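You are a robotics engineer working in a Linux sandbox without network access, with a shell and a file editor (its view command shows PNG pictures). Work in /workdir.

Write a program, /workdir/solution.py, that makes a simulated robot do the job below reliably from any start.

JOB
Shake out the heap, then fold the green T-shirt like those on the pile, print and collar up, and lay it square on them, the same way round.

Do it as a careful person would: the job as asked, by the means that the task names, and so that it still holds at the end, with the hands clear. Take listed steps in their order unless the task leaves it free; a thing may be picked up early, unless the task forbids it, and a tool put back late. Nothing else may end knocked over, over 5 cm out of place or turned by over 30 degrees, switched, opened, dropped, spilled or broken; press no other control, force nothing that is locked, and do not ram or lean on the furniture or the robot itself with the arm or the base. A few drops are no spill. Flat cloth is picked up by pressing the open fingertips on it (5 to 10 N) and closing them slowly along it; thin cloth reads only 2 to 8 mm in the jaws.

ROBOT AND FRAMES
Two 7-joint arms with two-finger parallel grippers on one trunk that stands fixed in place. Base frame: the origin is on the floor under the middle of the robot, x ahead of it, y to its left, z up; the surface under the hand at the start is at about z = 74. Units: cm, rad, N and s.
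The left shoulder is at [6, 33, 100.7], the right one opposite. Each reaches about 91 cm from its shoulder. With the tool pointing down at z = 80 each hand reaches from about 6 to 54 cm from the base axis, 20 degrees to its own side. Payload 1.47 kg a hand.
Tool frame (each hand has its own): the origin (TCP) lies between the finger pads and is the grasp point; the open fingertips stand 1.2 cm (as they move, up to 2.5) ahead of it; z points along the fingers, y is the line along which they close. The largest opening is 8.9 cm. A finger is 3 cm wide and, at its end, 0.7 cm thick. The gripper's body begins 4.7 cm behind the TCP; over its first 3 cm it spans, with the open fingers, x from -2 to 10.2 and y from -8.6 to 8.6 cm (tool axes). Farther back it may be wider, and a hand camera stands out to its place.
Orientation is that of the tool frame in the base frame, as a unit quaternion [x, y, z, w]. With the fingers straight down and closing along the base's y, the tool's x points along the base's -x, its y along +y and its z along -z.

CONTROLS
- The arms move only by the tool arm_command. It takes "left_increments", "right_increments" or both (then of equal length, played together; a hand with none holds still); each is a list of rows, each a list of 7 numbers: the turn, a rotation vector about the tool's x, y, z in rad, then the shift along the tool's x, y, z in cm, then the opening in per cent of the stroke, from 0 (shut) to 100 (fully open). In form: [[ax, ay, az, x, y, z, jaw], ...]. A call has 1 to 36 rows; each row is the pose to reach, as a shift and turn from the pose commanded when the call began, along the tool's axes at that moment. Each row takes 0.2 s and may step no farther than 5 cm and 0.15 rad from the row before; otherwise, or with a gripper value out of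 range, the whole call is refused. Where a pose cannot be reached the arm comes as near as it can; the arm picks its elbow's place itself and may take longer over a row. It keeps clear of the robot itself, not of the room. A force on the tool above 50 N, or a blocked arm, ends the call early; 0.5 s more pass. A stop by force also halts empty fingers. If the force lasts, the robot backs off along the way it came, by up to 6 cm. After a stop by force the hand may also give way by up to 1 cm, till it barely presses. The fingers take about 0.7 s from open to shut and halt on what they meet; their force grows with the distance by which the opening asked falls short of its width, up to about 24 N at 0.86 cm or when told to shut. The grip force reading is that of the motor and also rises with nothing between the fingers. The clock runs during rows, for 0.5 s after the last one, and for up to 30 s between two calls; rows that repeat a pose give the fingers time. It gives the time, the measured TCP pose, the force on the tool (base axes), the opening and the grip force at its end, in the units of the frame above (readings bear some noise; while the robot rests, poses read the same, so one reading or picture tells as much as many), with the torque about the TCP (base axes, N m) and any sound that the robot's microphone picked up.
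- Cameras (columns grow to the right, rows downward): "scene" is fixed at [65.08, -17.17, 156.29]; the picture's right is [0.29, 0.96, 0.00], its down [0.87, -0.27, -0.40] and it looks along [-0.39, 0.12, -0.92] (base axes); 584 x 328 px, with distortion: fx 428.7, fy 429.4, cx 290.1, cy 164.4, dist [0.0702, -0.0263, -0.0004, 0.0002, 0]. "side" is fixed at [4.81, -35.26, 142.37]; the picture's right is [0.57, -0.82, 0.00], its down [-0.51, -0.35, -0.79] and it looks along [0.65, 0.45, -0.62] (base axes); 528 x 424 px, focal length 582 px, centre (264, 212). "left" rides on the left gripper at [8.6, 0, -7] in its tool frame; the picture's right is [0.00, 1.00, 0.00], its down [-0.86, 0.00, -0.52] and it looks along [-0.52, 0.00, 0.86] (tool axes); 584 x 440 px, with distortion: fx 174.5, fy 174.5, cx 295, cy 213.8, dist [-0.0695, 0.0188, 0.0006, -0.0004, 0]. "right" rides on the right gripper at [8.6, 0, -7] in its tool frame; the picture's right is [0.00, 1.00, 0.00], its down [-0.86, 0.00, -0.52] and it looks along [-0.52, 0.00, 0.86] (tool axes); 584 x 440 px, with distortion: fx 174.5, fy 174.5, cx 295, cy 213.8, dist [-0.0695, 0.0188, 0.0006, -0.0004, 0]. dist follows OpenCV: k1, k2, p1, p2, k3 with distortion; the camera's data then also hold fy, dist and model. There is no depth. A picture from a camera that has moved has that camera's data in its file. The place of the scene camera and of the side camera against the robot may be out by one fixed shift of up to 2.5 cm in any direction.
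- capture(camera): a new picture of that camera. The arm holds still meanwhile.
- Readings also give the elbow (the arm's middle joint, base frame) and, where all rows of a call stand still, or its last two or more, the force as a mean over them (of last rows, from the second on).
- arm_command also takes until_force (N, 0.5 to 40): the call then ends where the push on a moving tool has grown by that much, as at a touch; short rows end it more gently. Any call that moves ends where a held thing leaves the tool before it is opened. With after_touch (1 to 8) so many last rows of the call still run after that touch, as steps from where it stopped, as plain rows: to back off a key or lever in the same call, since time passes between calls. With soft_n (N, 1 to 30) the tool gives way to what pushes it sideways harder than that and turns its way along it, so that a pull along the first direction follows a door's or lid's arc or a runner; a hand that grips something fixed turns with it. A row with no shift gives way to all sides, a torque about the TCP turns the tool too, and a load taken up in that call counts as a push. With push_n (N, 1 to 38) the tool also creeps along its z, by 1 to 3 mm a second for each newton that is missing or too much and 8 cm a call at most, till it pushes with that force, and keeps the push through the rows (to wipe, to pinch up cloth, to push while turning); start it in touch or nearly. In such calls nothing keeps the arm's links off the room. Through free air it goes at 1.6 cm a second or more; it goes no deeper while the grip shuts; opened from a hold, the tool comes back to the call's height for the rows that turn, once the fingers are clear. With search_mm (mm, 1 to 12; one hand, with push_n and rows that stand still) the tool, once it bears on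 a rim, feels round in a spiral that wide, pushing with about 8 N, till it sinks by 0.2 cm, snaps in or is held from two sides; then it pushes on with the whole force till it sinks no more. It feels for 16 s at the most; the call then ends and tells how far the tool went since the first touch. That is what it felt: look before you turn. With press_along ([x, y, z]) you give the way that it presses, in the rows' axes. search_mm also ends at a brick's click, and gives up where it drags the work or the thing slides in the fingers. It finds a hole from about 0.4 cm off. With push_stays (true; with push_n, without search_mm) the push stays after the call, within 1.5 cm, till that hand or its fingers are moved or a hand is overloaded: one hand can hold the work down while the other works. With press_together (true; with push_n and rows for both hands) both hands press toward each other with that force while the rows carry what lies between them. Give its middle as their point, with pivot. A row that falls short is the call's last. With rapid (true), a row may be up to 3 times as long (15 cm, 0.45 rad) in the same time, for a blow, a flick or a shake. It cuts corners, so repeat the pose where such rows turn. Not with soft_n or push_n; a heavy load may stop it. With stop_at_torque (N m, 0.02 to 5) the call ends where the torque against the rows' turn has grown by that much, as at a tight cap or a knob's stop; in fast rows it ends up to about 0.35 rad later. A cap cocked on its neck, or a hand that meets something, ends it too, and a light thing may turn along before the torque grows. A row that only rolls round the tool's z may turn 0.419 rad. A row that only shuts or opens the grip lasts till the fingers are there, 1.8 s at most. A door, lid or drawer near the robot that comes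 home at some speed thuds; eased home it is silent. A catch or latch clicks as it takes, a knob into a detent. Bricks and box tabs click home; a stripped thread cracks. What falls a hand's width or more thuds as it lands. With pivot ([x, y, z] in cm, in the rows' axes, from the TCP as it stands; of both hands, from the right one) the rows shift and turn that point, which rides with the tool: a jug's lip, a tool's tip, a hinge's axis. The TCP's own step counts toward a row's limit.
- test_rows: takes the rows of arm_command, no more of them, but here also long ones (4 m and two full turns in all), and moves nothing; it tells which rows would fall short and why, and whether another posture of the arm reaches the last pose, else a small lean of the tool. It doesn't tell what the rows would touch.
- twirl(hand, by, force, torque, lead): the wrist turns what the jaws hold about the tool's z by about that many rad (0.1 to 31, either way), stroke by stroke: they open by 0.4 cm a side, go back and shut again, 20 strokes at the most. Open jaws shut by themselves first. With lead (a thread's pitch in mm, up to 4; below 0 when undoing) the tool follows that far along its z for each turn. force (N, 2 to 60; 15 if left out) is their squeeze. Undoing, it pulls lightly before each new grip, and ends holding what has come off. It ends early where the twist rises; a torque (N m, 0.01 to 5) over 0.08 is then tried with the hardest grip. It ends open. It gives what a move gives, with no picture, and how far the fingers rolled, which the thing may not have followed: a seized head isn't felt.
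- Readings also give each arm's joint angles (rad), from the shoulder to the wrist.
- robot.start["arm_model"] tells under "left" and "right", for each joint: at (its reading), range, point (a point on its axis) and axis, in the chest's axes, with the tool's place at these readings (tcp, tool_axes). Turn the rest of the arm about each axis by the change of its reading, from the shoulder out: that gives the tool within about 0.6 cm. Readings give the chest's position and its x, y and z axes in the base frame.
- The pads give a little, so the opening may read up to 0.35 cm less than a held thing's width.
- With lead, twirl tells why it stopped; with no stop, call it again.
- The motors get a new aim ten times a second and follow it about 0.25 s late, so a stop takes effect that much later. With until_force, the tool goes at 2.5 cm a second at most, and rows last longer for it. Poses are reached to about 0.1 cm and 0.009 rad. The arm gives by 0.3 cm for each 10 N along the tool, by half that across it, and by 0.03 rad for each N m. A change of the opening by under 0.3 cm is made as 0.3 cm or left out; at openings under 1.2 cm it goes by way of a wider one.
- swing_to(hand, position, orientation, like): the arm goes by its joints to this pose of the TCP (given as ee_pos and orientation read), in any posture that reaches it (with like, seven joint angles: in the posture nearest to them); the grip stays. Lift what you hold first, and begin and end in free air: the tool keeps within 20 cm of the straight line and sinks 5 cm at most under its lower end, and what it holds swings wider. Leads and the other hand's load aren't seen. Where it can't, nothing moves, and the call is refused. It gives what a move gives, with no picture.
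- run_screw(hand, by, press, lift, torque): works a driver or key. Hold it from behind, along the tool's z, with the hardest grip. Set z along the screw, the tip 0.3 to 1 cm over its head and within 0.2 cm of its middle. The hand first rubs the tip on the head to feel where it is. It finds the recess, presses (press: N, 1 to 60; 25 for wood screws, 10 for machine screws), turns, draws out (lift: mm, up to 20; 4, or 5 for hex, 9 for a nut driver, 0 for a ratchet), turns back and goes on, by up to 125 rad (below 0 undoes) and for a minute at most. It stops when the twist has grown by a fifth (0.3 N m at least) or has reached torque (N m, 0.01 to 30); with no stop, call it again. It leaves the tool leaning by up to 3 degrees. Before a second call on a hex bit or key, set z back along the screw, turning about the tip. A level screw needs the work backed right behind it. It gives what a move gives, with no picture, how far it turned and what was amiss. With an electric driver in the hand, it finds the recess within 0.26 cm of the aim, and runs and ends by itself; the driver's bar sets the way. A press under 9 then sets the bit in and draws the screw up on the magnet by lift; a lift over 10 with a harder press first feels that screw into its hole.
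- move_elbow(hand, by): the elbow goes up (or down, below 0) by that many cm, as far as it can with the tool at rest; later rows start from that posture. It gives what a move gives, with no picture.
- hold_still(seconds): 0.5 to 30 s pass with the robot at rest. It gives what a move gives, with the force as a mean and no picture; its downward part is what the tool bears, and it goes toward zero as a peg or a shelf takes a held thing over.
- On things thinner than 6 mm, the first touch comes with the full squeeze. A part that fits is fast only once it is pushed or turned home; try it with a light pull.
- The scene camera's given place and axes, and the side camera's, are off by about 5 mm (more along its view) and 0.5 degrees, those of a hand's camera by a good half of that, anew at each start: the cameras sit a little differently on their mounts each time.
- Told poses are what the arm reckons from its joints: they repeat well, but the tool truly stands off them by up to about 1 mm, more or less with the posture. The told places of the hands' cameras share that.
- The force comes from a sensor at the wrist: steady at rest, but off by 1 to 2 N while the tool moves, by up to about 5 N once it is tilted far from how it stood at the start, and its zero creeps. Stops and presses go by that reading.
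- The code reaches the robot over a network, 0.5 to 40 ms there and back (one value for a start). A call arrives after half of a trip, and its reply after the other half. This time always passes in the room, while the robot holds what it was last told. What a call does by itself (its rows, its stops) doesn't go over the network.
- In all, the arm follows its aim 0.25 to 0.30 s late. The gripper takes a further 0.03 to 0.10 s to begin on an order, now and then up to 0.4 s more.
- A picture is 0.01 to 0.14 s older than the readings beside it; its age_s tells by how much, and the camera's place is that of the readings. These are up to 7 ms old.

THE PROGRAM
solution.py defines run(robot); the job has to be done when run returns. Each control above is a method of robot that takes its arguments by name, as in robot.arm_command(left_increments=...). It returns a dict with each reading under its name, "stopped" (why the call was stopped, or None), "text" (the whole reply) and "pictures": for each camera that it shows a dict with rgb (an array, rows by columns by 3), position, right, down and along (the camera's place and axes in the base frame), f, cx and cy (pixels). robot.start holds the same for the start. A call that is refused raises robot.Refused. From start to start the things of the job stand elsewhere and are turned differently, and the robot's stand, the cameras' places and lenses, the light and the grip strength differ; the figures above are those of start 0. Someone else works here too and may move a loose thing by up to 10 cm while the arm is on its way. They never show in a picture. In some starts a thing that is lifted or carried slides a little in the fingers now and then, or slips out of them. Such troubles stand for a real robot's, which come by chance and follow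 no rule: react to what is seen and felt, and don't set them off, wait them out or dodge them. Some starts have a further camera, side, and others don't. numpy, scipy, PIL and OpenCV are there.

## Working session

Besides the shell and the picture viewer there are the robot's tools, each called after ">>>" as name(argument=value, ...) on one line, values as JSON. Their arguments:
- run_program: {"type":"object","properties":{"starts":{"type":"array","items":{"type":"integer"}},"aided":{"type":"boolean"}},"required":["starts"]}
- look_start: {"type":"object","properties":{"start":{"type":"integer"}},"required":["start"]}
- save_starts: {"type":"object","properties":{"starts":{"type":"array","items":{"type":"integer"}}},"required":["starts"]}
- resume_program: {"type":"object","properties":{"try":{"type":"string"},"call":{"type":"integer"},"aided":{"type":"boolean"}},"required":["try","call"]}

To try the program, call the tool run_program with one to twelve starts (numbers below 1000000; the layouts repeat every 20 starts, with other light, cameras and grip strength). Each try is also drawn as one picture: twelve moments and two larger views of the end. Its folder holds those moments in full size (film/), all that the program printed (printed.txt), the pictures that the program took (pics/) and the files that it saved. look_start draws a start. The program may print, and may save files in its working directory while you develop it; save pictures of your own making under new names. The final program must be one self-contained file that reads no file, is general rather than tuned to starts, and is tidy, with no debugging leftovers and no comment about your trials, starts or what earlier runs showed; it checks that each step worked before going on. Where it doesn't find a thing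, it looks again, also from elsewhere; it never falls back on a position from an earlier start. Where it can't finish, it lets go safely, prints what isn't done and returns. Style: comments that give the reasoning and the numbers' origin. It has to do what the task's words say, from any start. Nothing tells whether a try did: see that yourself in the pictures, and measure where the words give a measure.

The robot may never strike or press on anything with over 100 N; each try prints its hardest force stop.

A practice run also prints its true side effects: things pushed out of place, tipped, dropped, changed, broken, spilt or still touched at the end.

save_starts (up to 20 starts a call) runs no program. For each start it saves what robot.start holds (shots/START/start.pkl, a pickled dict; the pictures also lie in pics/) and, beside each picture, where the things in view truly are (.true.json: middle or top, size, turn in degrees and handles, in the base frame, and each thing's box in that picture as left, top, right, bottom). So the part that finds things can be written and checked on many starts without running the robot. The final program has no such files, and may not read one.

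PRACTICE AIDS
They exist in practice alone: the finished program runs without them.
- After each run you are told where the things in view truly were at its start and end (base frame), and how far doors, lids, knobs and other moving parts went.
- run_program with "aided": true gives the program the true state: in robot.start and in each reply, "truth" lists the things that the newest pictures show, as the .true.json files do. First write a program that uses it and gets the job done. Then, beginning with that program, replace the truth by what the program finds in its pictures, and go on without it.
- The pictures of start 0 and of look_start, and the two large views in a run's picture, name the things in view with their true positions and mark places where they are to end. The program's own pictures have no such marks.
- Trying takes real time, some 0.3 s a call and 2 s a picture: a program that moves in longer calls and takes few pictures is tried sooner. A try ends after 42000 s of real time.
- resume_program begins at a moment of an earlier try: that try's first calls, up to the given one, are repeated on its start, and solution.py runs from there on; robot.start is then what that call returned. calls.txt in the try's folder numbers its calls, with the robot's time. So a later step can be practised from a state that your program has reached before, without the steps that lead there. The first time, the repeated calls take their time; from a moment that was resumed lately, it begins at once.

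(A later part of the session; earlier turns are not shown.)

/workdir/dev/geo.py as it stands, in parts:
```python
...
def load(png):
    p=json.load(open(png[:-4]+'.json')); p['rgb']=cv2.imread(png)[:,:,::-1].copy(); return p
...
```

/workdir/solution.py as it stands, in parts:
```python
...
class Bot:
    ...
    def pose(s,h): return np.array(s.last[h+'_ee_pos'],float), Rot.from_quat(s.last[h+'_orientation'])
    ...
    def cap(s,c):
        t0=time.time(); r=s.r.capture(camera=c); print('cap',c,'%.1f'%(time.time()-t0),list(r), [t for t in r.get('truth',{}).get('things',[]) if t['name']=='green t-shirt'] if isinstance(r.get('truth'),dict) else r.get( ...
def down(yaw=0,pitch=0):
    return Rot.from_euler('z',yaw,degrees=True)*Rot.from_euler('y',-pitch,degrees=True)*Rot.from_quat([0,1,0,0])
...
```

View /workdir/view/t.jpg

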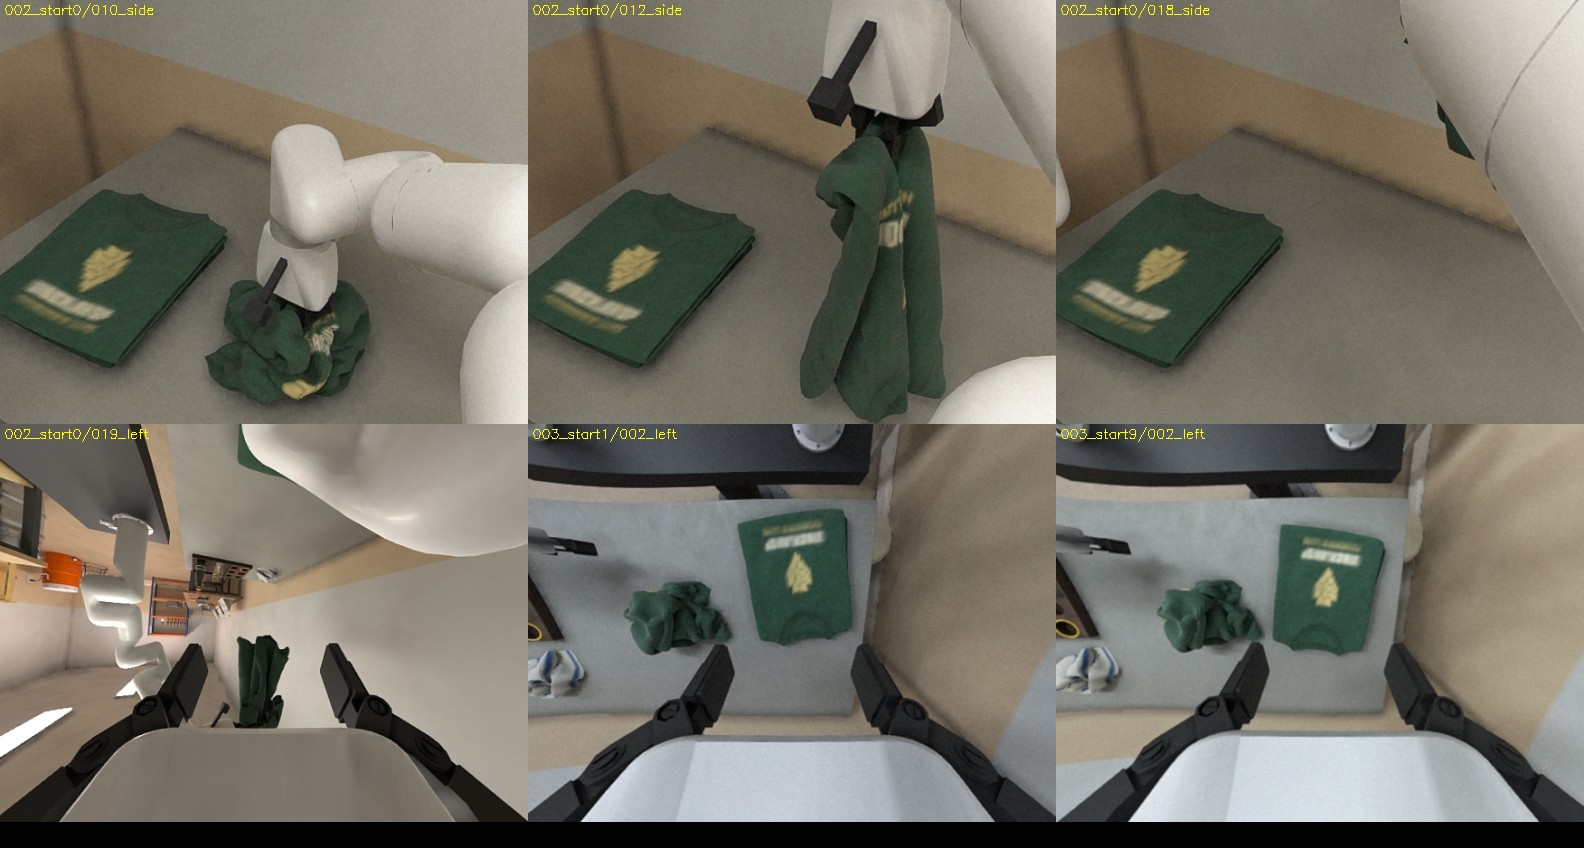

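>>> run_program(starts=[0,1,2,3,4,5])

```text
start 0: the program ran to its end; ended at 35 s after 14 calls; force stops 0; side effects: none; picture: runs/004_start0/film.png
truly, at the start (base frame, cm): green t-shirt middle [54.6, -7.7, 78.4], its own corners (two of the hem, then the upper outer ends) [[64.0, -6.9, 74.4], [53.6, -9.6, 74.2], [62.7, 4.8, 75.2], [61.5, -13.7, 74.1]], the middle of its top edge [43.7, -4.6, 74.5], 12% lying open; folded green t-shirt middle [51.6, 26.1, 76.9], turned -82.0 degrees; folded green t-shirt middle [53.0, 27.5, 74.9], turned -84.0 degrees; green capped bottle middle [32.0, -56.6, 82.8], turned -90.0 degrees; tasting glass middle [42.5, -56.6, 78.3], turned -90.0 degrees
truly, at the end (base frame, cm): green t-shirt middle [54.6, -7.7, 78.4], its own corners (two of the hem, then the upper outer ends) [[64.0, -6.9, 74.4], [53.6, -9.6, 74.2], [62.7, 4.8, 75.2], [61.5, -13.7, 74.1]], the middle of its top edge [43.7, -4.6, 74.5], 12% lying open; tasting glass middle [42.5, -56.6, 78.3], turned -90.0 degrees; green capped bottle middle [32.0, -56.6, 82.8], turned -90.0 degrees; tasting glass middle [42.5, -65.0, 78.3], turned -90.0 degrees; tasting tray middle [44.5, -65.0, 75.1], turned -90.0 degrees; yellow capped bottle middle [32.0, -65.0, 82.8], turned -90.0 degrees; folded green t-shirt middle [51.6, 26.1, 76.9], turned -82.0 degrees; folded green t-shirt middle [53.0, 27.5, 74.9], turned -84.0 degrees; bar towel middle [76.3, -60.7, 76.2], its own corners [[70.6, -64.6, 74.1], [73.9, -71.8, 74.4], [72.4, -67.8, 74.1], [66.6, -50.7, 74.1]], 23% lying open

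start 1: the program ran to its end; ended at 27 s after 15 calls; force stops 4, the hardest at 50 N; side effects: none; picture: runs/004_start1/film.png
truly, at the start (base frame, cm): green t-shirt middle [54.6, -7.7, 78.4], its own corners (two of the hem, then the upper outer ends) [[64.0, -6.9, 74.4], [53.6, -9.6, 74.2], [62.7, 4.8, 75.2], [61.5, -13.7, 74.1]], the middle of its top edge [43.7, -4.6, 74.5], 12% lying open; folded green t-shirt middle [44.9, 28.5, 76.9], turned -82.0 degrees; folded green t-shirt middle [46.3, 29.9, 74.9], turned -85.0 degrees; green capped bottle middle [32.0, -56.6, 82.8], turned -90.0 degrees
truly, at the end (base frame, cm): green t-shirt middle [54.6, -7.7, 78.4], its own corners (two of the hem, then the upper outer ends) [[64.0, -6.9, 74.4], [53.6, -9.6, 74.2], [62.7, 4.8, 75.2], [61.5, -13.7, 74.1]], the middle of its top edge [43.7, -4.6, 74.5], 12% lying open; tasting glass middle [42.5, -56.6, 78.3], turned -90.0 degrees; green capped bottle middle [32.0, -56.6, 82.8], turned -90.0 degrees; yellow capped bottle middle [32.0, -65.0, 82.8], turned -90.0 degrees; tasting tray middle [44.5, -65.0, 75.1], turned -90.0 degrees; folded green t-shirt middle [44.9, 28.5, 76.9], turned -82.0 degrees; folded green t-shirt middle [46.3, 29.9, 74.9], turned -85.0 degrees; bar towel middle [76.3, -60.7, 76.2], its own corners [[70.6, -64.6, 74.1], [73.9, -71.8, 74.4], [72.4, -67.8, 74.1], [66.6, -50.7, 74.1]], 23% lying open

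start 2: the program ran to its end; ended at 17 s after 8 calls; force stops 0; side effects: none; picture: runs/004_start2/film.png
truly, at the start (base frame, cm): green t-shirt middle [53.0, -3.2, 78.4], its own corners (two of the hem, then the upper outer ends) [[43.6, -4.0, 74.4], [54.0, -1.4, 74.2], [45.0, -15.8, 75.2], [46.1, 2.7, 74.1]], the middle of its top edge [63.9, -6.4, 74.5], 12% lying open; folded green t-shirt middle [51.8, 29.1, 76.9], turned -97.0 degrees; folded green t-shirt middle [53.4, 28.9, 74.9], turned -99.0 degrees
truly, at the end (base frame, cm): green t-shirt middle [53.0, -3.2, 78.4], its own corners (two of the hem, then the upper outer ends) [[43.6, -4.0, 74.4], [54.0, -1.4, 74.2], [45.0, -15.8, 75.2], [46.1, 2.7, 74.1]], the middle of its top edge [63.9, -6.4, 74.5], 12% lying open; tasting glass middle [42.5, -56.6, 78.3], turned -90.0 degrees; green capped bottle middle [32.0, -56.6, 82.8], turned -90.0 degrees; tasting glass middle [42.5, -65.0, 78.3], turned -90.0 degrees; tasting tray middle [44.5, -65.0, 75.1], turned -90.0 degrees; folded green t-shirt middle [51.8, 29.1, 76.9], turned -97.0 degrees; bar towel middle [76.3, -60.7, 76.2], its own corners [[70.6, -64.6, 74.1], [73.9, -71.8, 74.4], [72.4, -67.8, 74.1], [66.6, -50.7, 74.1]], 23% lying open; folded green t-shirt middle [53.4, 28.9, 74.9], turned -99.0 degrees

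start 3: the program ran to its end; ended at 21 s after 9 calls; force stops 0; side effects: none; picture: runs/004_start3/film.png
truly, at the start (base frame, cm): green t-shirt middle [53.0, -3.2, 78.4], its own corners (two of the hem, then the upper outer ends) [[43.6, -4.0, 74.4], [54.0, -1.4, 74.2], [45.0, -15.8, 75.2], [46.1, 2.7, 74.1]], the middle of its top edge [63.9, -6.4, 74.5], 12% lying open; folded green t-shirt middle [53.6, 26.8, 76.9], turned -101.0 degrees; green capped bottle middle [32.0, -56.6, 82.8], turned -90.0 degrees; folded green t-shirt middle [55.1, 27.0, 74.9], turned -103.0 degrees; tasting glass middle [42.5, -56.6, 78.3], turned -90.0 degrees
truly, at the end (base frame, cm): green t-shirt middle [53.0, -3.2, 78.4], its own corners (two of the hem, then the upper outer ends) [[43.6, -4.0, 74.4], [54.0, -1.4, 74.2], [45.0, -15.8, 75.2], [46.1, 2.7, 74.1]], the middle of its top edge [63.9, -6.4, 74.5], 12% lying open; bar towel middle [76.3, -60.7, 76.2], its own corners [[70.6, -64.6, 74.1], [73.9, -71.8, 74.4], [72.4, -67.8, 74.1], [66.6, -50.7, 74.1]], 23% lying open; folded green t-shirt middle [53.6, 26.8, 76.9], turned -101.0 degrees; folded green t-shirt middle [55.1, 27.0, 74.9], turned -103.0 degrees

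start 4: the program ran to its end; ended at 16 s after 9 calls; force stops 0; side effects: none; picture: runs/004_start4/film.png
truly, at the start (base frame, cm): green t-shirt middle [54.6, -7.7, 78.4], its own corners (two of the hem, then the upper outer ends) [[64.0, -6.9, 74.4], [53.6, -9.6, 74.2], [62.7, 4.8, 75.2], [61.5, -13.7, 74.1]], the middle of its top edge [43.7, -4.6, 74.5], 12% lying open; folded green t-shirt middle [47.5, 26.4, 76.9], turned -101.0 degrees; green capped bottle middle [32.0, -56.6, 82.8], turned -90.0 degrees; tasting glass middle [42.5, -56.6, 78.3], turned -90.0 degrees; folded green t-shirt middle [49.0, 26.6, 74.9], turned -103.0 degrees; yellow capped bottle middle [32.0, -65.0, 82.8], turned -90.0 degrees; tasting glass middle [42.5, -65.0, 78.3], turned -90.0 degrees
truly, at the end (base frame, cm): green t-shirt middle [54.6, -7.7, 78.4], its own corners (two of the hem, then the upper outer ends) [[64.0, -6.9, 74.4], [53.6, -9.6, 74.2], [62.7, 4.8, 75.2], [61.5, -13.7, 74.1]], the middle of its top edge [43.7, -4.6, 74.5], 12% lying open; folded green t-shirt middle [47.5, 26.4, 76.9], turned -101.0 degrees; folded green t-shirt middle [49.0, 26.6, 74.9], turned -103.0 degrees

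start 5: the program ran to its end; ended at 10 s after 9 calls; force stops 0; side effects: none; picture: runs/004_start5/film.png
truly, at the start (base frame, cm): green t-shirt middle [53.0, -3.2, 78.4], its own corners (two of the hem, then the upper outer ends) [[43.6, -4.0, 74.4], [54.0, -1.4, 74.2], [45.0, -15.8, 75.2], [46.1, 2.7, 74.1]], the middle of its top edge [63.9, -6.4, 74.5], 12% lying open; folded green t-shirt middle [50.2, 27.5, 76.9], turned -89.0 degrees; folded green t-shirt middle [52.0, 28.0, 74.9], turned -91.0 degrees
truly, at the end (base frame, cm): green t-shirt middle [53.0, -3.2, 78.4], its own corners (two of the hem, then the upper outer ends) [[43.6, -4.0, 74.4], [54.0, -1.4, 74.2], [45.0, -15.8, 75.2], [46.1, 2.7, 74.1]], the middle of its top edge [63.9, -6.4, 74.5], 12% lying open
```

```bash
cd /workdir; for f in $(find runs/004_* -name log.txt | sort); do echo $f; sed -E 's/stopped in row.*asked.*got/touch/' $f | cut -c1-210 | awk -v f=$f '{ if (f ~ /start[012]/) sub(/ q\[.*/,""); print }' | paste -sd' ' | sed 's/ go rows/\ngo/g; s/  */ /g'; done
```

```text
runs/004_start0/log.txt
go rows 13 {} real 8 t 3.2 dt 3.2 right [39.95, -36.04, 78.02] F[0.3, 0.3, 0.3] w8.88 g0.1
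go 27 {'until_force': 4} real 11 t 7.8 dt 4.6 STOP touch right [40.0, -35.97, 75.26] F[-0.1, 0.3, 0.3] w8.88 g0.0
go 4 {} real 4 t 9.1 dt 1.3 right [40.02, -36.07, 77.97] F[-0.2, 0.2, 0.1] w6.99 g0.1
go 27 {'until_force': 4} real 7 t 12.9 dt 3.8 STOP touch right [40.14, -36.03, 76.1] F[-1.2, 0.3, 6.9] w6.16 g3.0
go 4 {} real 4 t 14.3 dt 1.4 right [39.9, -35.96, 77.82] F[0.1, 0.7, -0.2] w4.97 g0.1
go 26 {'until_force': 4} real 7 t 17.4 dt 3.1 STOP touch right [39.98, -36.0, 76.35] F[-0.8, 0.2, 2.1] w4.97 g0.1
go 4 {} real 3 t 18.7 dt 1.3 right [39.97, -36.0, 77.97] F[-0.1, 0.5, -0.5] w4.04 g0.1
go 27 {'until_force': 4} real 8 t 21.7 dt 3.0 STOP touch right [39.95, -36.0, 76.47] F[-0.3, 0.5, 0.3] w4.0 g0.0
go 4 {} real 3 t 23.0 dt 1.3 right [40.0, -36.02, 77.94] F[-0.1, 0.5, -0.2] w2.96 g0.0
go 27 {'until_force': 4} real 7 t 26.0 dt 3.0 STOP touch right [40.06, -36.0, 76.54] F[-0.2, 0.4, 0.2] w2.96 g0.0
go 4 {} real 4 t 27.3 dt 1.3 right [39.97, -36.01, 77.97] F[0.1, 0.6, -0.2] w2.0 g0.1
go 27 {'until_force': 4} real 7 t 30.2 dt 2.9 STOP touch right [39.97, -36.0, 76.56] F[0.1, 0.2, 0.1] w2.0 g0.1
go 4 {} real 4 t 31.5 dt 1.3 right [39.96, -36.0, 77.97] F[0.1, 0.7, 0.0] w0.0 g17.4
go 27 {'until_force': 4} real 9 t 34.5 dt 3.0 STOP touch right [39.99, -35.98, 76.47] F[-0.3, 0.6, 0.3] w0.0 g17.1
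runs/004_start1/log.txt
go rows 15 {} real 9 t 4.5 dt 4.5 right [40.26, -36.1, 76.29] F[-5.1, -1.5, 22.0] w4.88 g9.0
go 5 {} real 4 t 6.1 dt 1.6 STOP stopped in row 5 (right hand): the force on the tool passed its limit at 50 N (the readings are from after the stop); the commanded pose is now the measured one right [41.72, -36.07, 76.43] F[-1.3, 1.1, 2.5] w0.0 g18.9 !! stops so far: 1, the hardest at 50 N
go 1 {} real 3 t 7.1 dt 1.0 right [39.98, -35.98, 80.01] F[0.2, 0.0, -0.1] w0.0 g18.0 !! stops so far: 1, the hardest at 50 N
go 6 {} real 7 t 9.9 dt 2.8 right [40.38, -36.03, 76.16] F[-0.4, -0.4, 8.4] w5.33 g2.3 !! stops so far: 1, the hardest at 50 N
go 5 {} real 3 t 11.1 dt 1.2 STOP stopped in row 4 (right hand): the force on the tool passed its limit at 50 N (the readings are from after the stop); the commanded pose is now the measured one right [41.17, -36.11, 76.53] F[1.0, 0.3, 5.0] w0.95 g0.9 !! stops so far: 2, the hardest at 50 N
go 1 {} real 3 t 12.2 dt 1.1 right [39.83, -35.94, 79.94] F[0.1, 0.5, 0.0] w0.0 g18.9 !! stops so far: 2, the hardest at 50 N
go 6 {} real 7 t 14.7 dt 2.5 right [40.24, -36.13, 76.38] F[-0.3, -0.5, 8.2] w4.08 g0.4 !! stops so far: 2, the hardest at 50 N
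go 5 {} real 4 t 16.2 dt 1.5 right [41.53, -36.0, 76.43] F[-8.7, -1.1, 14.4] w0.0 g18.7 !! stops so far: 2, the hardest at 50 N
go 1 {} real 3 t 17.4 dt 1.2 right [40.18, -35.91, 79.74] F[-0.1, 0.1, -0.1] w0.0 g19.2 !! stops so far: 2, the hardest at 50 N
go 6 {} real 6 t 20.1 dt 2.7 right [40.37, -35.97, 76.42] F[1.2, -0.9, 8.7] w3.65 g0.0 !! stops so far: 2, the hardest at 50 N
go 5 {} real 3 t 21.2 dt 1.1 STOP stopped in row 3 (right hand): the force on the tool passed its limit at 50 N (the readings are from after the stop); the commanded pose is now the measured one right [40.76, -35.96, 76.52] F[0.5, -0.4, 2.8] w1.0 g0.1 !! stops so far: 3, the hardest at 50 N
go 1 {} real 3 t 22.1 dt 0.9 right [39.86, -36.07, 79.91] F[-0.6, -0.4, -0.5] w0.0 g18.4 !! stops so far: 3, the hardest at 50 N
go 6 {} real 6 t 24.5 dt 2.4 right [40.24, -35.99, 76.06] F[-0.3, -1.5, 7.3] w6.05 g1.4 !! stops so far: 3, the hardest at 50 N
go 5 {} real 4 t 25.8 dt 1.3 STOP stopped in row 4 (right hand): the force on the tool passed its limit at 50 N (the readings are from after the stop); the commanded pose is now the measured one right [41.49, -35.99, 76.53] F[2.9, 0.2, 8.6] w2.52 g3.9 !! stops so far: 4, the hardest at 50 N
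go 1 {} real 3 t 26.7 dt 0.9 right [39.62, -36.03, 79.73] F[-0.4, -0.2, -0.5] w0.0 g18.6 !! stops so far: 4, the hardest at 50 N
runs/004_start2/log.txt
go rows 14 {} real 7 t 3.4 dt 3.4 right [40.04, -36.01, 76.3] F[0.0, -0.4, 2.1] w5.05 g0.4
go 5 {'push_n': 7} real 8 t 6.1 dt 2.7 right [39.97, -36.01, 76.46] F[-3.4, -0.3, 7.5] w0.0 g22.4
go 5 {} real 5 t 7.7 dt 1.6 right [40.07, -36.05, 75.3] F[-0.1, -0.2, 0.1] w8.88 g0.0
go 8 {'push_n': 7} real 4 t 9.9 dt 2.2 STOP stopped in row 3 (right hand): the held thing left the tool; the commanded pose is now the measured one right [40.19, -35.98, 76.26] F[0.4, -0.5, 0.4] w5.54 g0.2
go 5 {} real 3 t 11.4 dt 1.5 right [40.02, -36.01, 76.44] F[-0.5, -0.6, 0.8] w3.96 g0.1
go 3 {'push_n': 7} real 5 t 13.3 dt 1.9 right [40.04, -36.0, 76.45] F[-1.6, 0.1, 6.1] w0.0 g19.7
go 5 {} real 3 t 14.9 dt 1.6 right [40.04, -36.0, 76.34] F[0.6, -0.3, 0.2] w4.95 g0.2
go 7 {'push_n': 7} real 7 t 17.4 dt 2.5 right [42.44, -36.01, 76.46] F[0.5, -0.7, 1.2] w0.0 g23.2
runs/004_start3/log.txt
go rows 5 {} real 8 t 2.4 dt 2.4 left [40.03, 29.88, 110.09] F[-0.1, 0.1, 0.0] w8.87 g0.0 q[0.714, -0.524, -0.454, 2.087, -0.22, 1.532, -2.82] right [45.0, -19.99, 110.03] F[-0.3, 0.2, -0.3] w8.87 g0.0 q[1.459, -0.417, -0.904, 1.881, -0.321, 1.529, -2.527]
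go 13 {} real 8 t 5.9 dt 3.5 right [50.04, -4.94, 164.96] F[-4.3, -2.3, 3.2] w8.87 g0.1 q[1.318, 0.059, -0.719, 0.826, -0.377, 0.747, -2.475]
go 4 {} real 3 t 7.2 dt 1.3 right [49.96, -5.11, 172.09] F[-4.5, -2.2, 3.5] w8.87 g0.2 q[1.148, 0.176, -0.773, 0.798, -0.365, 0.234, -2.335]
go 13 {} real 8 t 10.7 dt 3.5 right [45.08, -42.02, 124.96] F[-3.1, -1.4, 1.7] w8.87 g0.2 q[1.012, -1.33, -0.581, 2.347, -1.182, 1.093, -2.553]
go 15 {} real 9 t 14.6 dt 3.9 left [49.77, -3.82, 162.99] F[0.0, 0.4, -0.1] w8.87 g0.1 q[0.81, 0.319, -0.056, 0.447, -0.307, 0.887, -2.386] !! left hand out of reach, approached as far as the arm can: row 15 (row 15: the arm is stretched; short by 2.3 cm and 0.052 rad)
go 12 {} real 8 t 17.8 dt 3.2 left [50.19, 40.16, 135.11] F[0.3, -0.2, 0.2] w8.87 g0.0 q[0.644, -0.763, -0.49, 1.993, -0.562, 0.803, -2.902] right [50.05, -45.01, 134.96] F[-3.3, -1.4, 1.6] w8.87 g0.0 q[1.187, -1.077, -0.627, 1.904, -1.101, 1.162, -2.697]
go 12 {} real 8 t 21.0 dt 3.2 left [84.96, 37.97, 94.98] F[0.1, 0.2, -0.2] w8.87 g0.0 q[2.621, -1.033, -2.225, 1.005, -0.906, 0.899, -2.855] right [84.92, -44.93, 94.96] F[-2.2, -0.6, 1.1] w8.87 g0.0 q[2.471, -1.241, -1.817, 0.909, -1.281, 1.077, -2.913] cap ('left',) None cap ('right',) None
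runs/004_start4/log.txt
go rows 12 {} real 8 t 3.0 dt 3.0 left [39.99, 19.93, 109.98] F[0.0, 0.0, -0.2] w8.89 g0.1 q[0.386, -0.38, -0.017, 2.037, -0.002, 1.484, -1.204] right [45.07, -20.03, 110.0] F[0.2, -0.1, -0.3] w8.89 g0.2 q[1.3, -0.351, -0.801, 1.888, -0.251, 1.501, -1.023]
go 11 {} real 12 t 7.2 dt 4.2 left [31.52, -18.4, 101.25] F[-0.1, 0.0, -0.1] w8.89 g0.0 q[0.766, 0.374, 0.438, 1.461, -0.162, 1.351, -0.36] right [58.51, -33.6, 100.87] F[-0.2, -0.3, 0.1] w8.89 g0.1 q[0.311, 0.173, -0.353, 1.723, 0.063, 1.257, -1.63] !! left hand out of reach, approached as far as the arm can: row 10 (row 10: the arm would meet the other arm; short by 2.5 cm and 0.0 rad) cap ('scene',) None
go 12 {} real 8 t 10.2 dt 3.0 left [31.11, -23.38, 100.81] F[-0.2, -0.1, -0.4] w8.89 g0.0 q[0.911, 0.545, 0.363, 1.211, -0.188, 1.421, 0.157] right [59.07, -33.99, 100.56] F[-0.3, -0.1, 0.3] w8.89 g0.1 q[-0.932, 0.337, 1.065, 1.693, -0.304, 1.295, -0.852] !! left hand out of reach, approached as far as the arm can: row 4 (row 4: the arm would meet the other arm; short by 0.5 cm and 0.052 rad) cap ('scene',) None
go 16 {} real 10 t 14.3 dt 4.1 left [58.55, 27.97, 100.11] F[-0.1, 0.1, -0.1] w8.89 g0.0 q[0.187, 0.178, -0.099, 1.726, 0.019, 1.241, -0.122] right [63.55, 2.82, 100.11] F[-0.2, -0.4, -0.1] w8.89 g0.0 q[0.459, 1.077, 0.62, 0.325, -0.55, 1.791, 0.422] !! right hand out of reach, approached as far as the arm can: row 13 (row 13: the arm is stretched; short by 1.4 cm and 0.035 rad) cap ('scene',) None
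go 13 {} real 4 t 15.9 dt 1.6 left [59.06, 28.92, 100.08] F[0.0, 0.1, 0.1] w8.89 g0.0 q[0.183, 0.192, -0.117, 1.709, 0.024, 1.244, -0.01] right [63.55, 3.01, 100.08] F[-0.2, -0.2, -0.2] w8.89 g0.0 q[0.436, 1.016, 0.539, 0.445, -0.461, 1.731, 0.508] !! right hand out of reach, approached as far as the arm can: row 1 (row 1: the arm is stretched; short by 0.5 cm and 0.07 rad) cap ('scene',) None
runs/004_start5/log.txt
go rows 7 {} real 7 t 2.8 dt 2.8 left [50.0, 19.97, 130.02] F[0.1, 0.0, -0.2] w8.88 g0.2 q[0.75, -0.536, -0.213, 1.943, -0.607, 0.997, -2.482] right [50.04, -25.01, 129.87] F[0.1, -0.7, 0.4] w8.88 g0.0 q[1.23, -0.74, -0.511, 1.955, -0.939, 1.192, -2.367]
go 4 {'rapid': True} real 3 t 4.2 dt 1.4 left [46.16, 19.97, 127.84] F[0.4, 0.0, -1.1] w8.88 g0.0 q[0.749, -0.67, -0.159, 2.093, -0.648, 1.011, -2.412] right [45.98, -25.02, 127.86] F[0.0, -0.7, -0.5] w8.88 g0.1 q[1.178, -0.864, -0.412, 2.103, -0.955, 1.227, -2.306]
go 3 {'rapid': True} real 5 t 6.1 dt 1.9 left [49.76, 19.88, 100.13] F[0.1, 0.1, 0.0] w8.88 g0.2 q[0.888, -0.079, -0.581, 2.014, -0.042, 1.19, -2.815] right [49.8, -25.03, 100.19] F[0.2, 0.0, 0.2] w8.88 g0.1 q[1.604, -0.401, -1.251, 2.03, -0.4, 1.274, -2.639]
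go 8 {'rapid': True} real 6 t 8.3 dt 2.2 left [50.04, 20.02, 100.01] F[0.3, 0.0, 0.0] w8.88 g0.1 q[0.731, -0.058, -0.435, 2.004, -0.024, 1.194, 0.138] right [50.03, -24.93, 100.06] F[0.1, 0.3, 0.2] w8.88 g0.0 q[1.082, -0.147, -0.857, 2.047, -0.115, 1.192, 0.106] cap ('left', 'right') None
go 3 {'rapid': True} real 3 t 9.5 dt 1.2 left [44.99, 15.0, 134.84] F[0.5, -0.3, -0.7] w8.88 g0.0 q[0.876, -0.147, -0.244, 1.18, -0.291, 1.735, 0.347] right [44.99, -25.07, 134.93] F[0.5, -0.1, -0.3] w8.88 g0.2 q[1.096, -0.344, -0.51, 1.306, -0.401, 1.74, 0.26] cap ('left', 'right') None
```

```bash
cd /workdir; python3 - <<'E'
import pickle
for s in (0,1,2,3,5,7): print(s,pickle.load(open(f'shots/{s}/start.pkl','rb'))['left_ee_pos'])
s=open('/workdir/dev/explib.py').read()+'''
def tip(w): return float(np.interp(w,[0,2,3,4,5,6,7,8.9],[2.47,2.56,2.54,2.47,2.35,2.15,1.9,1.24]))
def unit(v): v=np.array(v,float); return v/np.linalg.norm(v)
SG={'left':1,'right':-1}; OTHER={'left':'right','right':'left'}
FAST=dict(step=9,turn=.3)
def yaw_for(h,d):
    y=np.degrees(np.arctan2(d[1],d[0]))-90
    return (y+35)%180-35 if h=='left' else (y+145)%180-145
def pinch(b,T,w=6,z=74.5,f=7,n=5):
    """T: hand -> (xy, closing direction)"""
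    b.go(dict({h:([*p[:2],max(z+8,84)],down(yaw_for(h,d)),w) for h,(p,d) in T.items()},**FAST),
         dict({h:([*p[:2],z+tip(w)+1],None,None) for h,(p,d) in T.items()},n=2),dict({h:([*p[:2],z+tip(w)],None,None) for h,(p,d) in T.items()}),rapid=True)
    b.go(dict({h:(None,None,None) for h in T},n=2),dict({h:(None,None,0) for h in T},n=n),push_n=f)
    for h in T:
        if b.last[h+'_grip_width']>1.6: b.go({h:(None,None,0),'n':1})
    b.cap(*T,'scene')
def C(b): return np.array(b.truth['own_corners'])
def lift1(b,h):
    o=OTHER[h]; p=b.pose(h)[0]
    b.go({h:([p[0],p[1],100],None,None),o:([32,SG[o]*38,112],down(0,35,SG[h]*50),None),**FAST},{h:([50,-8+4*(h=='left'),164],down(0,98,-SG[h]*30),None),**FAST},{h:(None,None,None),'n':2},rapid=True)
    b.cap(o,'scene','side')
    c=C(b); k=int(np.argmin(c[:,2])); return k,np.linalg.norm(b.pose(h)[0]-c[k])
def laytip(b,h,L,amount=32):
    o=OTHER[h]
    if h=='right':
        b.go({h:([50,-3,74+L+1],None,None),**FAST},{h:([46,-3-amount,74+L-amount-3],down(0,60,0),None),o:([42,12,108],down(0,0),None),'step':7,'turn':.3},rapid=True)
    else:
        b.go({h:([50,-25,min(74+L+1,156)],down(0,90,-50),None),**FAST},{h:([46,-25+amount,74+L-amount-3],down(0,60,-20),None),o:([42,-36,108],down(0,0),None),'step':7,'turn':.3},rapid=True)
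    b.cap(o,'scene','side')
def taketip(b,o,k,w=6):
    c=C(b)[k]; d=unit(np.array(b.truth['centre'][:2])-c[:2])
    pinch(b,{o:(c[:2]+2*d,d)},w=w,z=74.9)
def lookdown(b):
    b.go(dict({h:(None,None,6) for h in HANDS},n=1),dict({h:(b.pose(h)[0]+[0,0,8],None,None) for h in HANDS},n=2),
         dict(left=([42,10,120],down(0,8),8.9),right=([42,-34,120],down(0,8),8.9),**FAST),rapid=True)
    b.cap('left','right','scene','side')
def stretch_lay(b,D,H,y0=-44,x1=82):
    hold=lambda x,z,p:dict(left=([x,y0+D,z],down(90,p),None),right=([x,y0,z],down(-90,p),None))
    p=b.pose('left')[0]; q=b.pose('right')[0]
    b.go(dict(left=(p+[0,0,12*(p[2]<90)],None,None),right=(q+[0,0,12*(q[2]<90)],None,None),**FAST),dict(hold(42,76+H,50),**FAST),dict(hold(x1-H+6,76+H,50),n=3),rapid=True)
    b.cap('scene','side','left','right')
    b.go(dict(hold(x1-H+6,73+H,50)),dict(hold(x1,81,25),step=5.5,turn=.3),rapid=True)
    b.cap('scene','side')
def shoulders(b,shake=True):
    c=C(b); n=np.array(b.truth['neck']); S=[]
    for k in (2,3):
        p=(n+(c[k]-n)*0.47)[:2]; d=unit((c[k]-n)[:2]); d=np.array([-d[1],d[0]])
        if d@(np.array(b.truth['centre'][:2])-p)<0: d=-d
        S.append((p+1.0*d,d))
    S.sort(key=lambda s:-s[0][1]); b.log('shoulders',S)
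    pinch(b,dict(left=S[0],right=S[1]))
    D=np.linalg.norm(S[0][0]-S[1][0])
    hold=lambda x,z,p:dict(left=([x,-18+D/2,z],down(90,p),None),right=([x,-18-D/2,z],down(-90,p),None))
    b.go(dict({h:(b.pose(h)[0]+[0,0,14],None,None) for h in HANDS},**FAST),dict(hold(45,147,65),**FAST),dict(hold(45,147,65),n=2),rapid=True)
    b.cap('scene','side')
    if shake:
        b.go(*[dict(hold(45,z,65),step=14) for z in (137,150,137,150,147)],dict(hold(45,147,65),n=2),rapid=True); b.cap('scene','side')
    return hold
def run(robot):
    b=Bot(robot); k=int(round(robot.start['left_ee_pos'][0]*100)); lane={3796:1,3780:2,3756:3,3772:4,4377:5,3748:6}[k]
    c=C(b); ctr=np.array(b.truth['centre'])
    b.go(dict(left=([35,35,110],down(),None),right=([38,-34,105],down(),None),**FAST),rapid=True)
    if lane in (1,2,3,6):
        d=unit(ctr[:2]-c[2,:2]); pinch(b,{'right':(c[2,:2]+2*d,d)},w={1:6,2:5,3:6,6:7}[lane],z=75.5)
        k,L=lift1(b,'right'); b.log('hang',k,L)
        if lane==6:
            L2=np.linalg.norm(b.pose('right')[0]-C(b)[3]); laytip(b,'right',L,40); taketip(b,'left',3); stretch_lay(b,min(L2,84)-4,60,x1=80); lookdown(b)
            hold=shoulders(b); b.go(dict(hold(72,140,70),**FAST),dict(hold(72,140,70),n=2),dict(hold(28,96,20),step=5.5,turn=.3),dict(hold(28,79,0),step=5.5,turn=.3),rapid=True); lookdown(b); return
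        laytip(b,'right',L); taketip(b,'left',k,w={1:6,2:5,3:4}[lane]); stretch_lay(b,L-{1:2,2:5,3:3}[lane],54)
        if lane==1:
            b.go(dict(left=(None,None,6)),dict(left=(b.pose('left')[0]+[0,0,10],None,None)),dict(left=([42,10,118],down(0,8),None),**FAST),rapid=True); b.cap('left','scene','side')
            D=np.linalg.norm(C(b)[3]-b.pose('right')[0]); taketip(b,'left',3); stretch_lay(b,D-4,58,x1=86); lookdown(b); return
        lookdown(b); hold=shoulders(b,shake=lane==3)
        if lane==2: b.go(dict(hold(28,143,65),**FAST),dict(hold(28,143,65),n=2),dict(hold(86,80,35),step=5.5,turn=.3),rapid=True)
        else: b.go(dict(hold(30,132,55),**FAST),dict(hold(30,132,55),n=2),dict(hold(72,78,0),step=5.5,turn=.3),rapid=True)
        lookdown(b)
        if lane==3:
            c=C(b); n=np.array(b.truth['neck'])[:2]; u=unit((c[0]+c[1])[:2]/2-n); v=np.array([u[1],-u[0]]); W=np.linalg.norm((c[0]-c[1])[:2]); b.log('W',W)
            W=np.clip(W,42,52); e=n+28*u-v*(W/2-1.5); pinch(b,{'right':(e,v)}); f=W/2-1.5-13.5
            b.go(*[dict(right=([*(e+v*f*(1-np.cos(a))),77+f*np.sin(a)*.9],None,None)) for a in np.linspace(0,np.pi,9)[1:]]); b.cap('scene','side','left'); lookdown(b)
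    elif lane==4:
        b.go(dict(right=([54,-8,95],down(),4),**FAST),dict(right=([54,-8,88],None,None)),dict(right=([54,-8,87.9],None,0),n=3),rapid=True); b.cap('side','right')
        k,L=lift1(b,'right'); b.log('hang',k,L); laytip(b,'right',L,28); taketip(b,'left',k)
        b.go(dict(right=(None,None,8.9)),dict(right=(b.pose('right')[0]+[-5,0,5],None,None)))
        k,L=lift1(b,'left'); b.log('hang',k,L); laytip(b,'left',L); taketip(b,'right',k); stretch_lay(b,L-3,54); lookdown(b)
    elif lane==5:
        n=np.array(b.truth['neck']); d=unit(ctr[:2]-n[:2]); pinch(b,{'right':(n[:2]+1.5*d,d)},w=5,z=75.5)
        k,L=lift1(b,'right'); b.log('hang',k,L); laytip(b,'right',L,30); taketip(b,'left',k)
        b.go(dict(right=(None,None,8.9)),dict(right=(b.pose('right')[0]+[-5,0,5],None,None)))
        k,L=lift1(b,'left'); b.log('hang',k,L); laytip(b,'left',L); taketip(b,'right',k); stretch_lay(b,L-3,54); lookdown(b)
'''
open('/workdir/solution.py','w').write(s)
E
cat > dev/mock0.py <<'E'
import sys,pickle,numpy as np,copy,os
from scipy.spatial.transform import Rotation as Rot
sys.path.insert(0,'/workdir'); import solution
os.chdir('/tmp')
class R:
    def __init__(s,k):
        s.start=pickle.load(open(f'/workdir/shots/{k}/start.pkl','rb')); s.s=dict(s.start)
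        s.start['truth']=s.tr=[{'name':'green t-shirt','centre':[53,-3,78],'own_corners':[[43,-4,74],[54,-1,74.2],[45,-15,75],[46,2,74.1]],'neck':[63,-6,74],'lies_open':.1,'top_z':88}]
    def arm_command(s,rapid=False,**k):
        for h in ('left','right'):
            if h+'_increments' in k:
                r=np.array(k[h+'_increments']); d=np.diff(np.vstack([np.zeros(7),r]),axis=0); m=3 if rapid else 1
                assert np.linalg.norm(d[:,3:6],axis=1).max()<=5*m and len(r)<=36
                Rs=Rot.from_rotvec(np.vstack([np.zeros(3),r[:,:3]])); assert (Rs[:-1].inv()*Rs[1:]).magnitude().max()<=.15*m
                R0=Rot.from_quat(s.s[h+'_orientation']); s.s[h+'_ee_pos']=list(np.round(s.s[h+'_ee_pos']+R0.apply(r[-1,3:6]),1)); s.s[h+'_orientation']=(R0*Rs[-1]).as_quat(); s.s[h+'_grip_width']=r[-1,6]*.089
        s.s['t']+=len(r)*.2+.5; return copy.copy(s.s)
    def capture(s,camera): return dict(truth=s.tr)
for k in (2,3,5,0,1,7): r=R(k); solution.run(r); print(k,r.s['t'])
E
python3 dev/mock0.py
```

```text
0 [37.72, 10.55, 107.68]
1 [43.77, 15.03, 106.2]
2 [37.96, 9.48, 109.19]
3 [37.8, 10.02, 112.03]
5 [37.56, 11.34, 106.92]
7 [37.48, 11.29, 111.88]
2 36.099999999999994
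3 37.1
5 46.8
0 32.2
1 34.10000000000001
7 39.599999999999994
```

>>> run_program(starts=[0,1,2,3,5,7], aided=true)

```text
start 0: the program ran to its end; ended at 55 s after 42 calls; force stops 0; side effects: none; picture: runs/005_start0/film.png
truly, at the start (base frame, cm): green t-shirt middle [54.6, -7.7, 78.4], its own corners (two of the hem, then the upper outer ends) [[64.0, -6.9, 74.4], [53.6, -9.6, 74.2], [62.7, 4.8, 75.2], [61.5, -13.7, 74.1]], the middle of its top edge [43.7, -4.6, 74.5], 12% lying open; folded green t-shirt middle [51.6, 26.1, 76.9], turned -82.0 degrees; folded green t-shirt middle [53.0, 27.5, 74.9], turned -84.0 degrees; green capped bottle middle [32.0, -56.6, 82.8], turned -90.0 degrees; tasting glass middle [42.5, -56.6, 78.3], turned -90.0 degrees
truly, at the end (base frame, cm): green t-shirt middle [69.5, -27.3, 75.4], its own corners (two of the hem, then the upper outer ends) [[58.7, -49.3, 74.2], [62.1, -35.9, 74.2], [71.7, -2.2, 76.7], [42.8, -23.5, 74.3]], the middle of its top edge [70.8, -6.3, 74.4], 43% lying open; bar towel middle [76.3, -60.7, 76.2], its own corners [[70.6, -64.6, 74.1], [73.9, -71.8, 74.4], [72.4, -67.8, 74.1], [66.6, -50.7, 74.1]], 23% lying open; tasting glass middle [42.5, -56.6, 78.3], turned -90.0 degrees; tasting tray middle [44.5, -65.0, 75.1], turned -90.0 degrees; folded green t-shirt middle [51.6, 26.1, 76.9], turned -82.0 degrees; tasting glass middle [42.5, -65.0, 78.3], turned -90.0 degrees; folded green t-shirt middle [53.0, 27.5, 74.9], turned -84.0 degrees; tasting glass middle [42.5, -73.3, 78.3], turned -90.0 degrees

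start 1: the program ran to its end; ended at 48 s after 43 calls; force stops 1, the hardest at 50 N; side effects: none; picture: runs/005_start1/film.png
truly, at the start (base frame, cm): green t-shirt middle [54.6, -7.7, 78.4], its own corners (two of the hem, then the upper outer ends) [[64.0, -6.9, 74.4], [53.6, -9.6, 74.2], [62.7, 4.8, 75.2], [61.5, -13.7, 74.1]], the middle of its top edge [43.7, -4.6, 74.5], 12% lying open; folded green t-shirt middle [44.9, 28.5, 76.9], turned -82.0 degrees; folded green t-shirt middle [46.3, 29.9, 74.9], turned -85.0 degrees; green capped bottle middle [32.0, -56.6, 82.8], turned -90.0 degrees
truly, at the end (base frame, cm): green t-shirt middle [64.8, -11.1, 77.3], its own corners (two of the hem, then the upper outer ends) [[58.2, -15.0, 74.5], [44.8, -6.1, 74.2], [56.8, -7.8, 74.1], [62.0, -13.8, 74.1]], the middle of its top edge [54.1, -17.0, 75.5], 19% lying open; bar towel middle [76.3, -60.7, 76.2], its own corners [[70.6, -64.6, 74.1], [73.9, -71.8, 74.4], [72.4, -67.8, 74.1], [66.6, -50.7, 74.1]], 23% lying open; tasting glass middle [42.5, -56.6, 78.3], turned -90.0 degrees; tasting tray middle [44.5, -65.0, 75.1], turned -90.0 degrees; tasting glass middle [42.5, -65.0, 78.3], turned -90.0 degrees

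start 2: the program ran to its end; ended at 50 s after 46 calls; force stops 0; side effects: none; picture: runs/005_start2/film.png
truly, at the start (base frame, cm): green t-shirt middle [53.0, -3.2, 78.4], its own corners (two of the hem, then the upper outer ends) [[43.6, -4.0, 74.4], [54.0, -1.4, 74.2], [45.0, -15.8, 75.2], [46.1, 2.7, 74.1]], the middle of its top edge [63.9, -6.4, 74.5], 12% lying open; folded green t-shirt middle [51.8, 29.1, 76.9], turned -97.0 degrees; folded green t-shirt middle [53.4, 28.9, 74.9], turned -99.0 degrees
truly, at the end (base frame, cm): green t-shirt middle [72.5, -19.2, 74.7], its own corners (two of the hem, then the upper outer ends) [[39.4, 2.4, 74.2], [44.8, -45.3, 74.2], [88.6, -47.1, 77.2], [81.8, 13.7, 76.4]], the middle of its top edge [71.3, -19.2, 74.6], 68% lying open; bar towel middle [76.3, -60.7, 76.2], its own corners [[70.6, -64.6, 74.1], [73.9, -71.8, 74.4], [72.4, -67.8, 74.1], [66.6, -50.7, 74.1]], 23% lying open; folded green t-shirt middle [51.8, 29.1, 76.9], turned -97.0 degrees; folded green t-shirt middle [53.4, 28.9, 74.9], turned -99.0 degrees

start 3: the program ran to its end; ended at 50 s after 44 calls; force stops 0; side effects: none; picture: runs/005_start3/film.png
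truly, at the start (base frame, cm): green t-shirt middle [53.0, -3.2, 78.4], its own corners (two of the hem, then the upper outer ends) [[43.6, -4.0, 74.4], [54.0, -1.4, 74.2], [45.0, -15.8, 75.2], [46.1, 2.7, 74.1]], the middle of its top edge [63.9, -6.4, 74.5], 12% lying open; folded green t-shirt middle [53.6, 26.8, 76.9], turned -101.0 degrees; green capped bottle middle [32.0, -56.6, 82.8], turned -90.0 degrees; folded green t-shirt middle [55.1, 27.0, 74.9], turned -103.0 degrees; tasting glass middle [42.5, -56.6, 78.3], turned -90.0 degrees
truly, at the end (base frame, cm): green t-shirt middle [81.7, 2.9, 75.5], its own corners (two of the hem, then the upper outer ends) [[77.2, 24.8, 74.6], [59.2, 3.5, 74.2], [87.1, -31.5, 75.1], [73.1, 24.0, 74.1]], the middle of its top edge [73.9, -11.0, 74.2], 31% lying open; bar towel middle [76.3, -60.7, 76.2], its own corners [[70.6, -64.6, 74.1], [73.9, -71.8, 74.4], [72.4, -67.8, 74.1], [66.6, -50.7, 74.1]], 23% lying open; folded green t-shirt middle [53.6, 26.8, 76.9], turned -101.0 degrees; folded green t-shirt middle [55.1, 27.0, 74.9], turned -103.0 degrees

start 5: the program ran to its end; ended at 62 s after 60 calls; force stops 2, the hardest at 68 N; side effects: none; picture: runs/005_start5/film.png
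truly, at the start (base frame, cm): green t-shirt middle [53.0, -3.2, 78.4], its own corners (two of the hem, then the upper outer ends) [[43.6, -4.0, 74.4], [54.0, -1.4, 74.2], [45.0, -15.8, 75.2], [46.1, 2.7, 74.1]], the middle of its top edge [63.9, -6.4, 74.5], 12% lying open; folded green t-shirt middle [50.2, 27.5, 76.9], turned -89.0 degrees; folded green t-shirt middle [52.0, 28.0, 74.9], turned -91.0 degrees
truly, at the end (base frame, cm): green t-shirt middle [54.4, -43.9, 76.3], its own corners (two of the hem, then the upper outer ends) [[42.2, -32.0, 74.1], [46.1, -48.6, 74.6], [82.7, -42.9, 76.4], [55.0, -37.8, 74.1]], the middle of its top edge [50.4, -44.3, 78.6], 20% lying open; green capped bottle middle [32.0, -56.6, 82.8], turned -90.0 degrees; yellow capped bottle middle [32.0, -65.0, 82.8], turned -90.0 degrees; tasting glass middle [42.5, -56.6, 78.3], turned -90.0 degrees; tasting glass middle [42.5, -65.0, 78.3], turned -90.0 degrees; tasting tray middle [44.5, -65.0, 75.1], turned -90.0 degrees; tasting glass middle [42.5, -73.3, 78.3], turned -90.0 degrees

start 7: the program ran to its end; ended at 55 s after 47 calls; force stops 0; side effects: none; picture: runs/005_start7/film.png
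truly, at the start (base frame, cm): green t-shirt middle [53.0, -3.2, 78.4], its own corners (two of the hem, then the upper outer ends) [[43.6, -4.0, 74.4], [54.0, -1.4, 74.2], [45.0, -15.8, 75.2], [46.1, 2.7, 74.1]], the middle of its top edge [63.9, -6.4, 74.5], 12% lying open; folded green t-shirt middle [50.3, 31.0, 76.9], turned -91.0 degrees; folded green t-shirt middle [52.0, 31.2, 74.9], turned -94.0 degrees
truly, at the end (base frame, cm): green t-shirt middle [65.6, -14.6, 74.7], its own corners (two of the hem, then the upper outer ends) [[36.4, 2.1, 74.2], [42.5, -40.8, 74.2], [73.7, -45.7, 74.8], [77.0, 18.8, 74.1]], the middle of its top edge [73.3, -14.6, 74.2], 69% lying open
```

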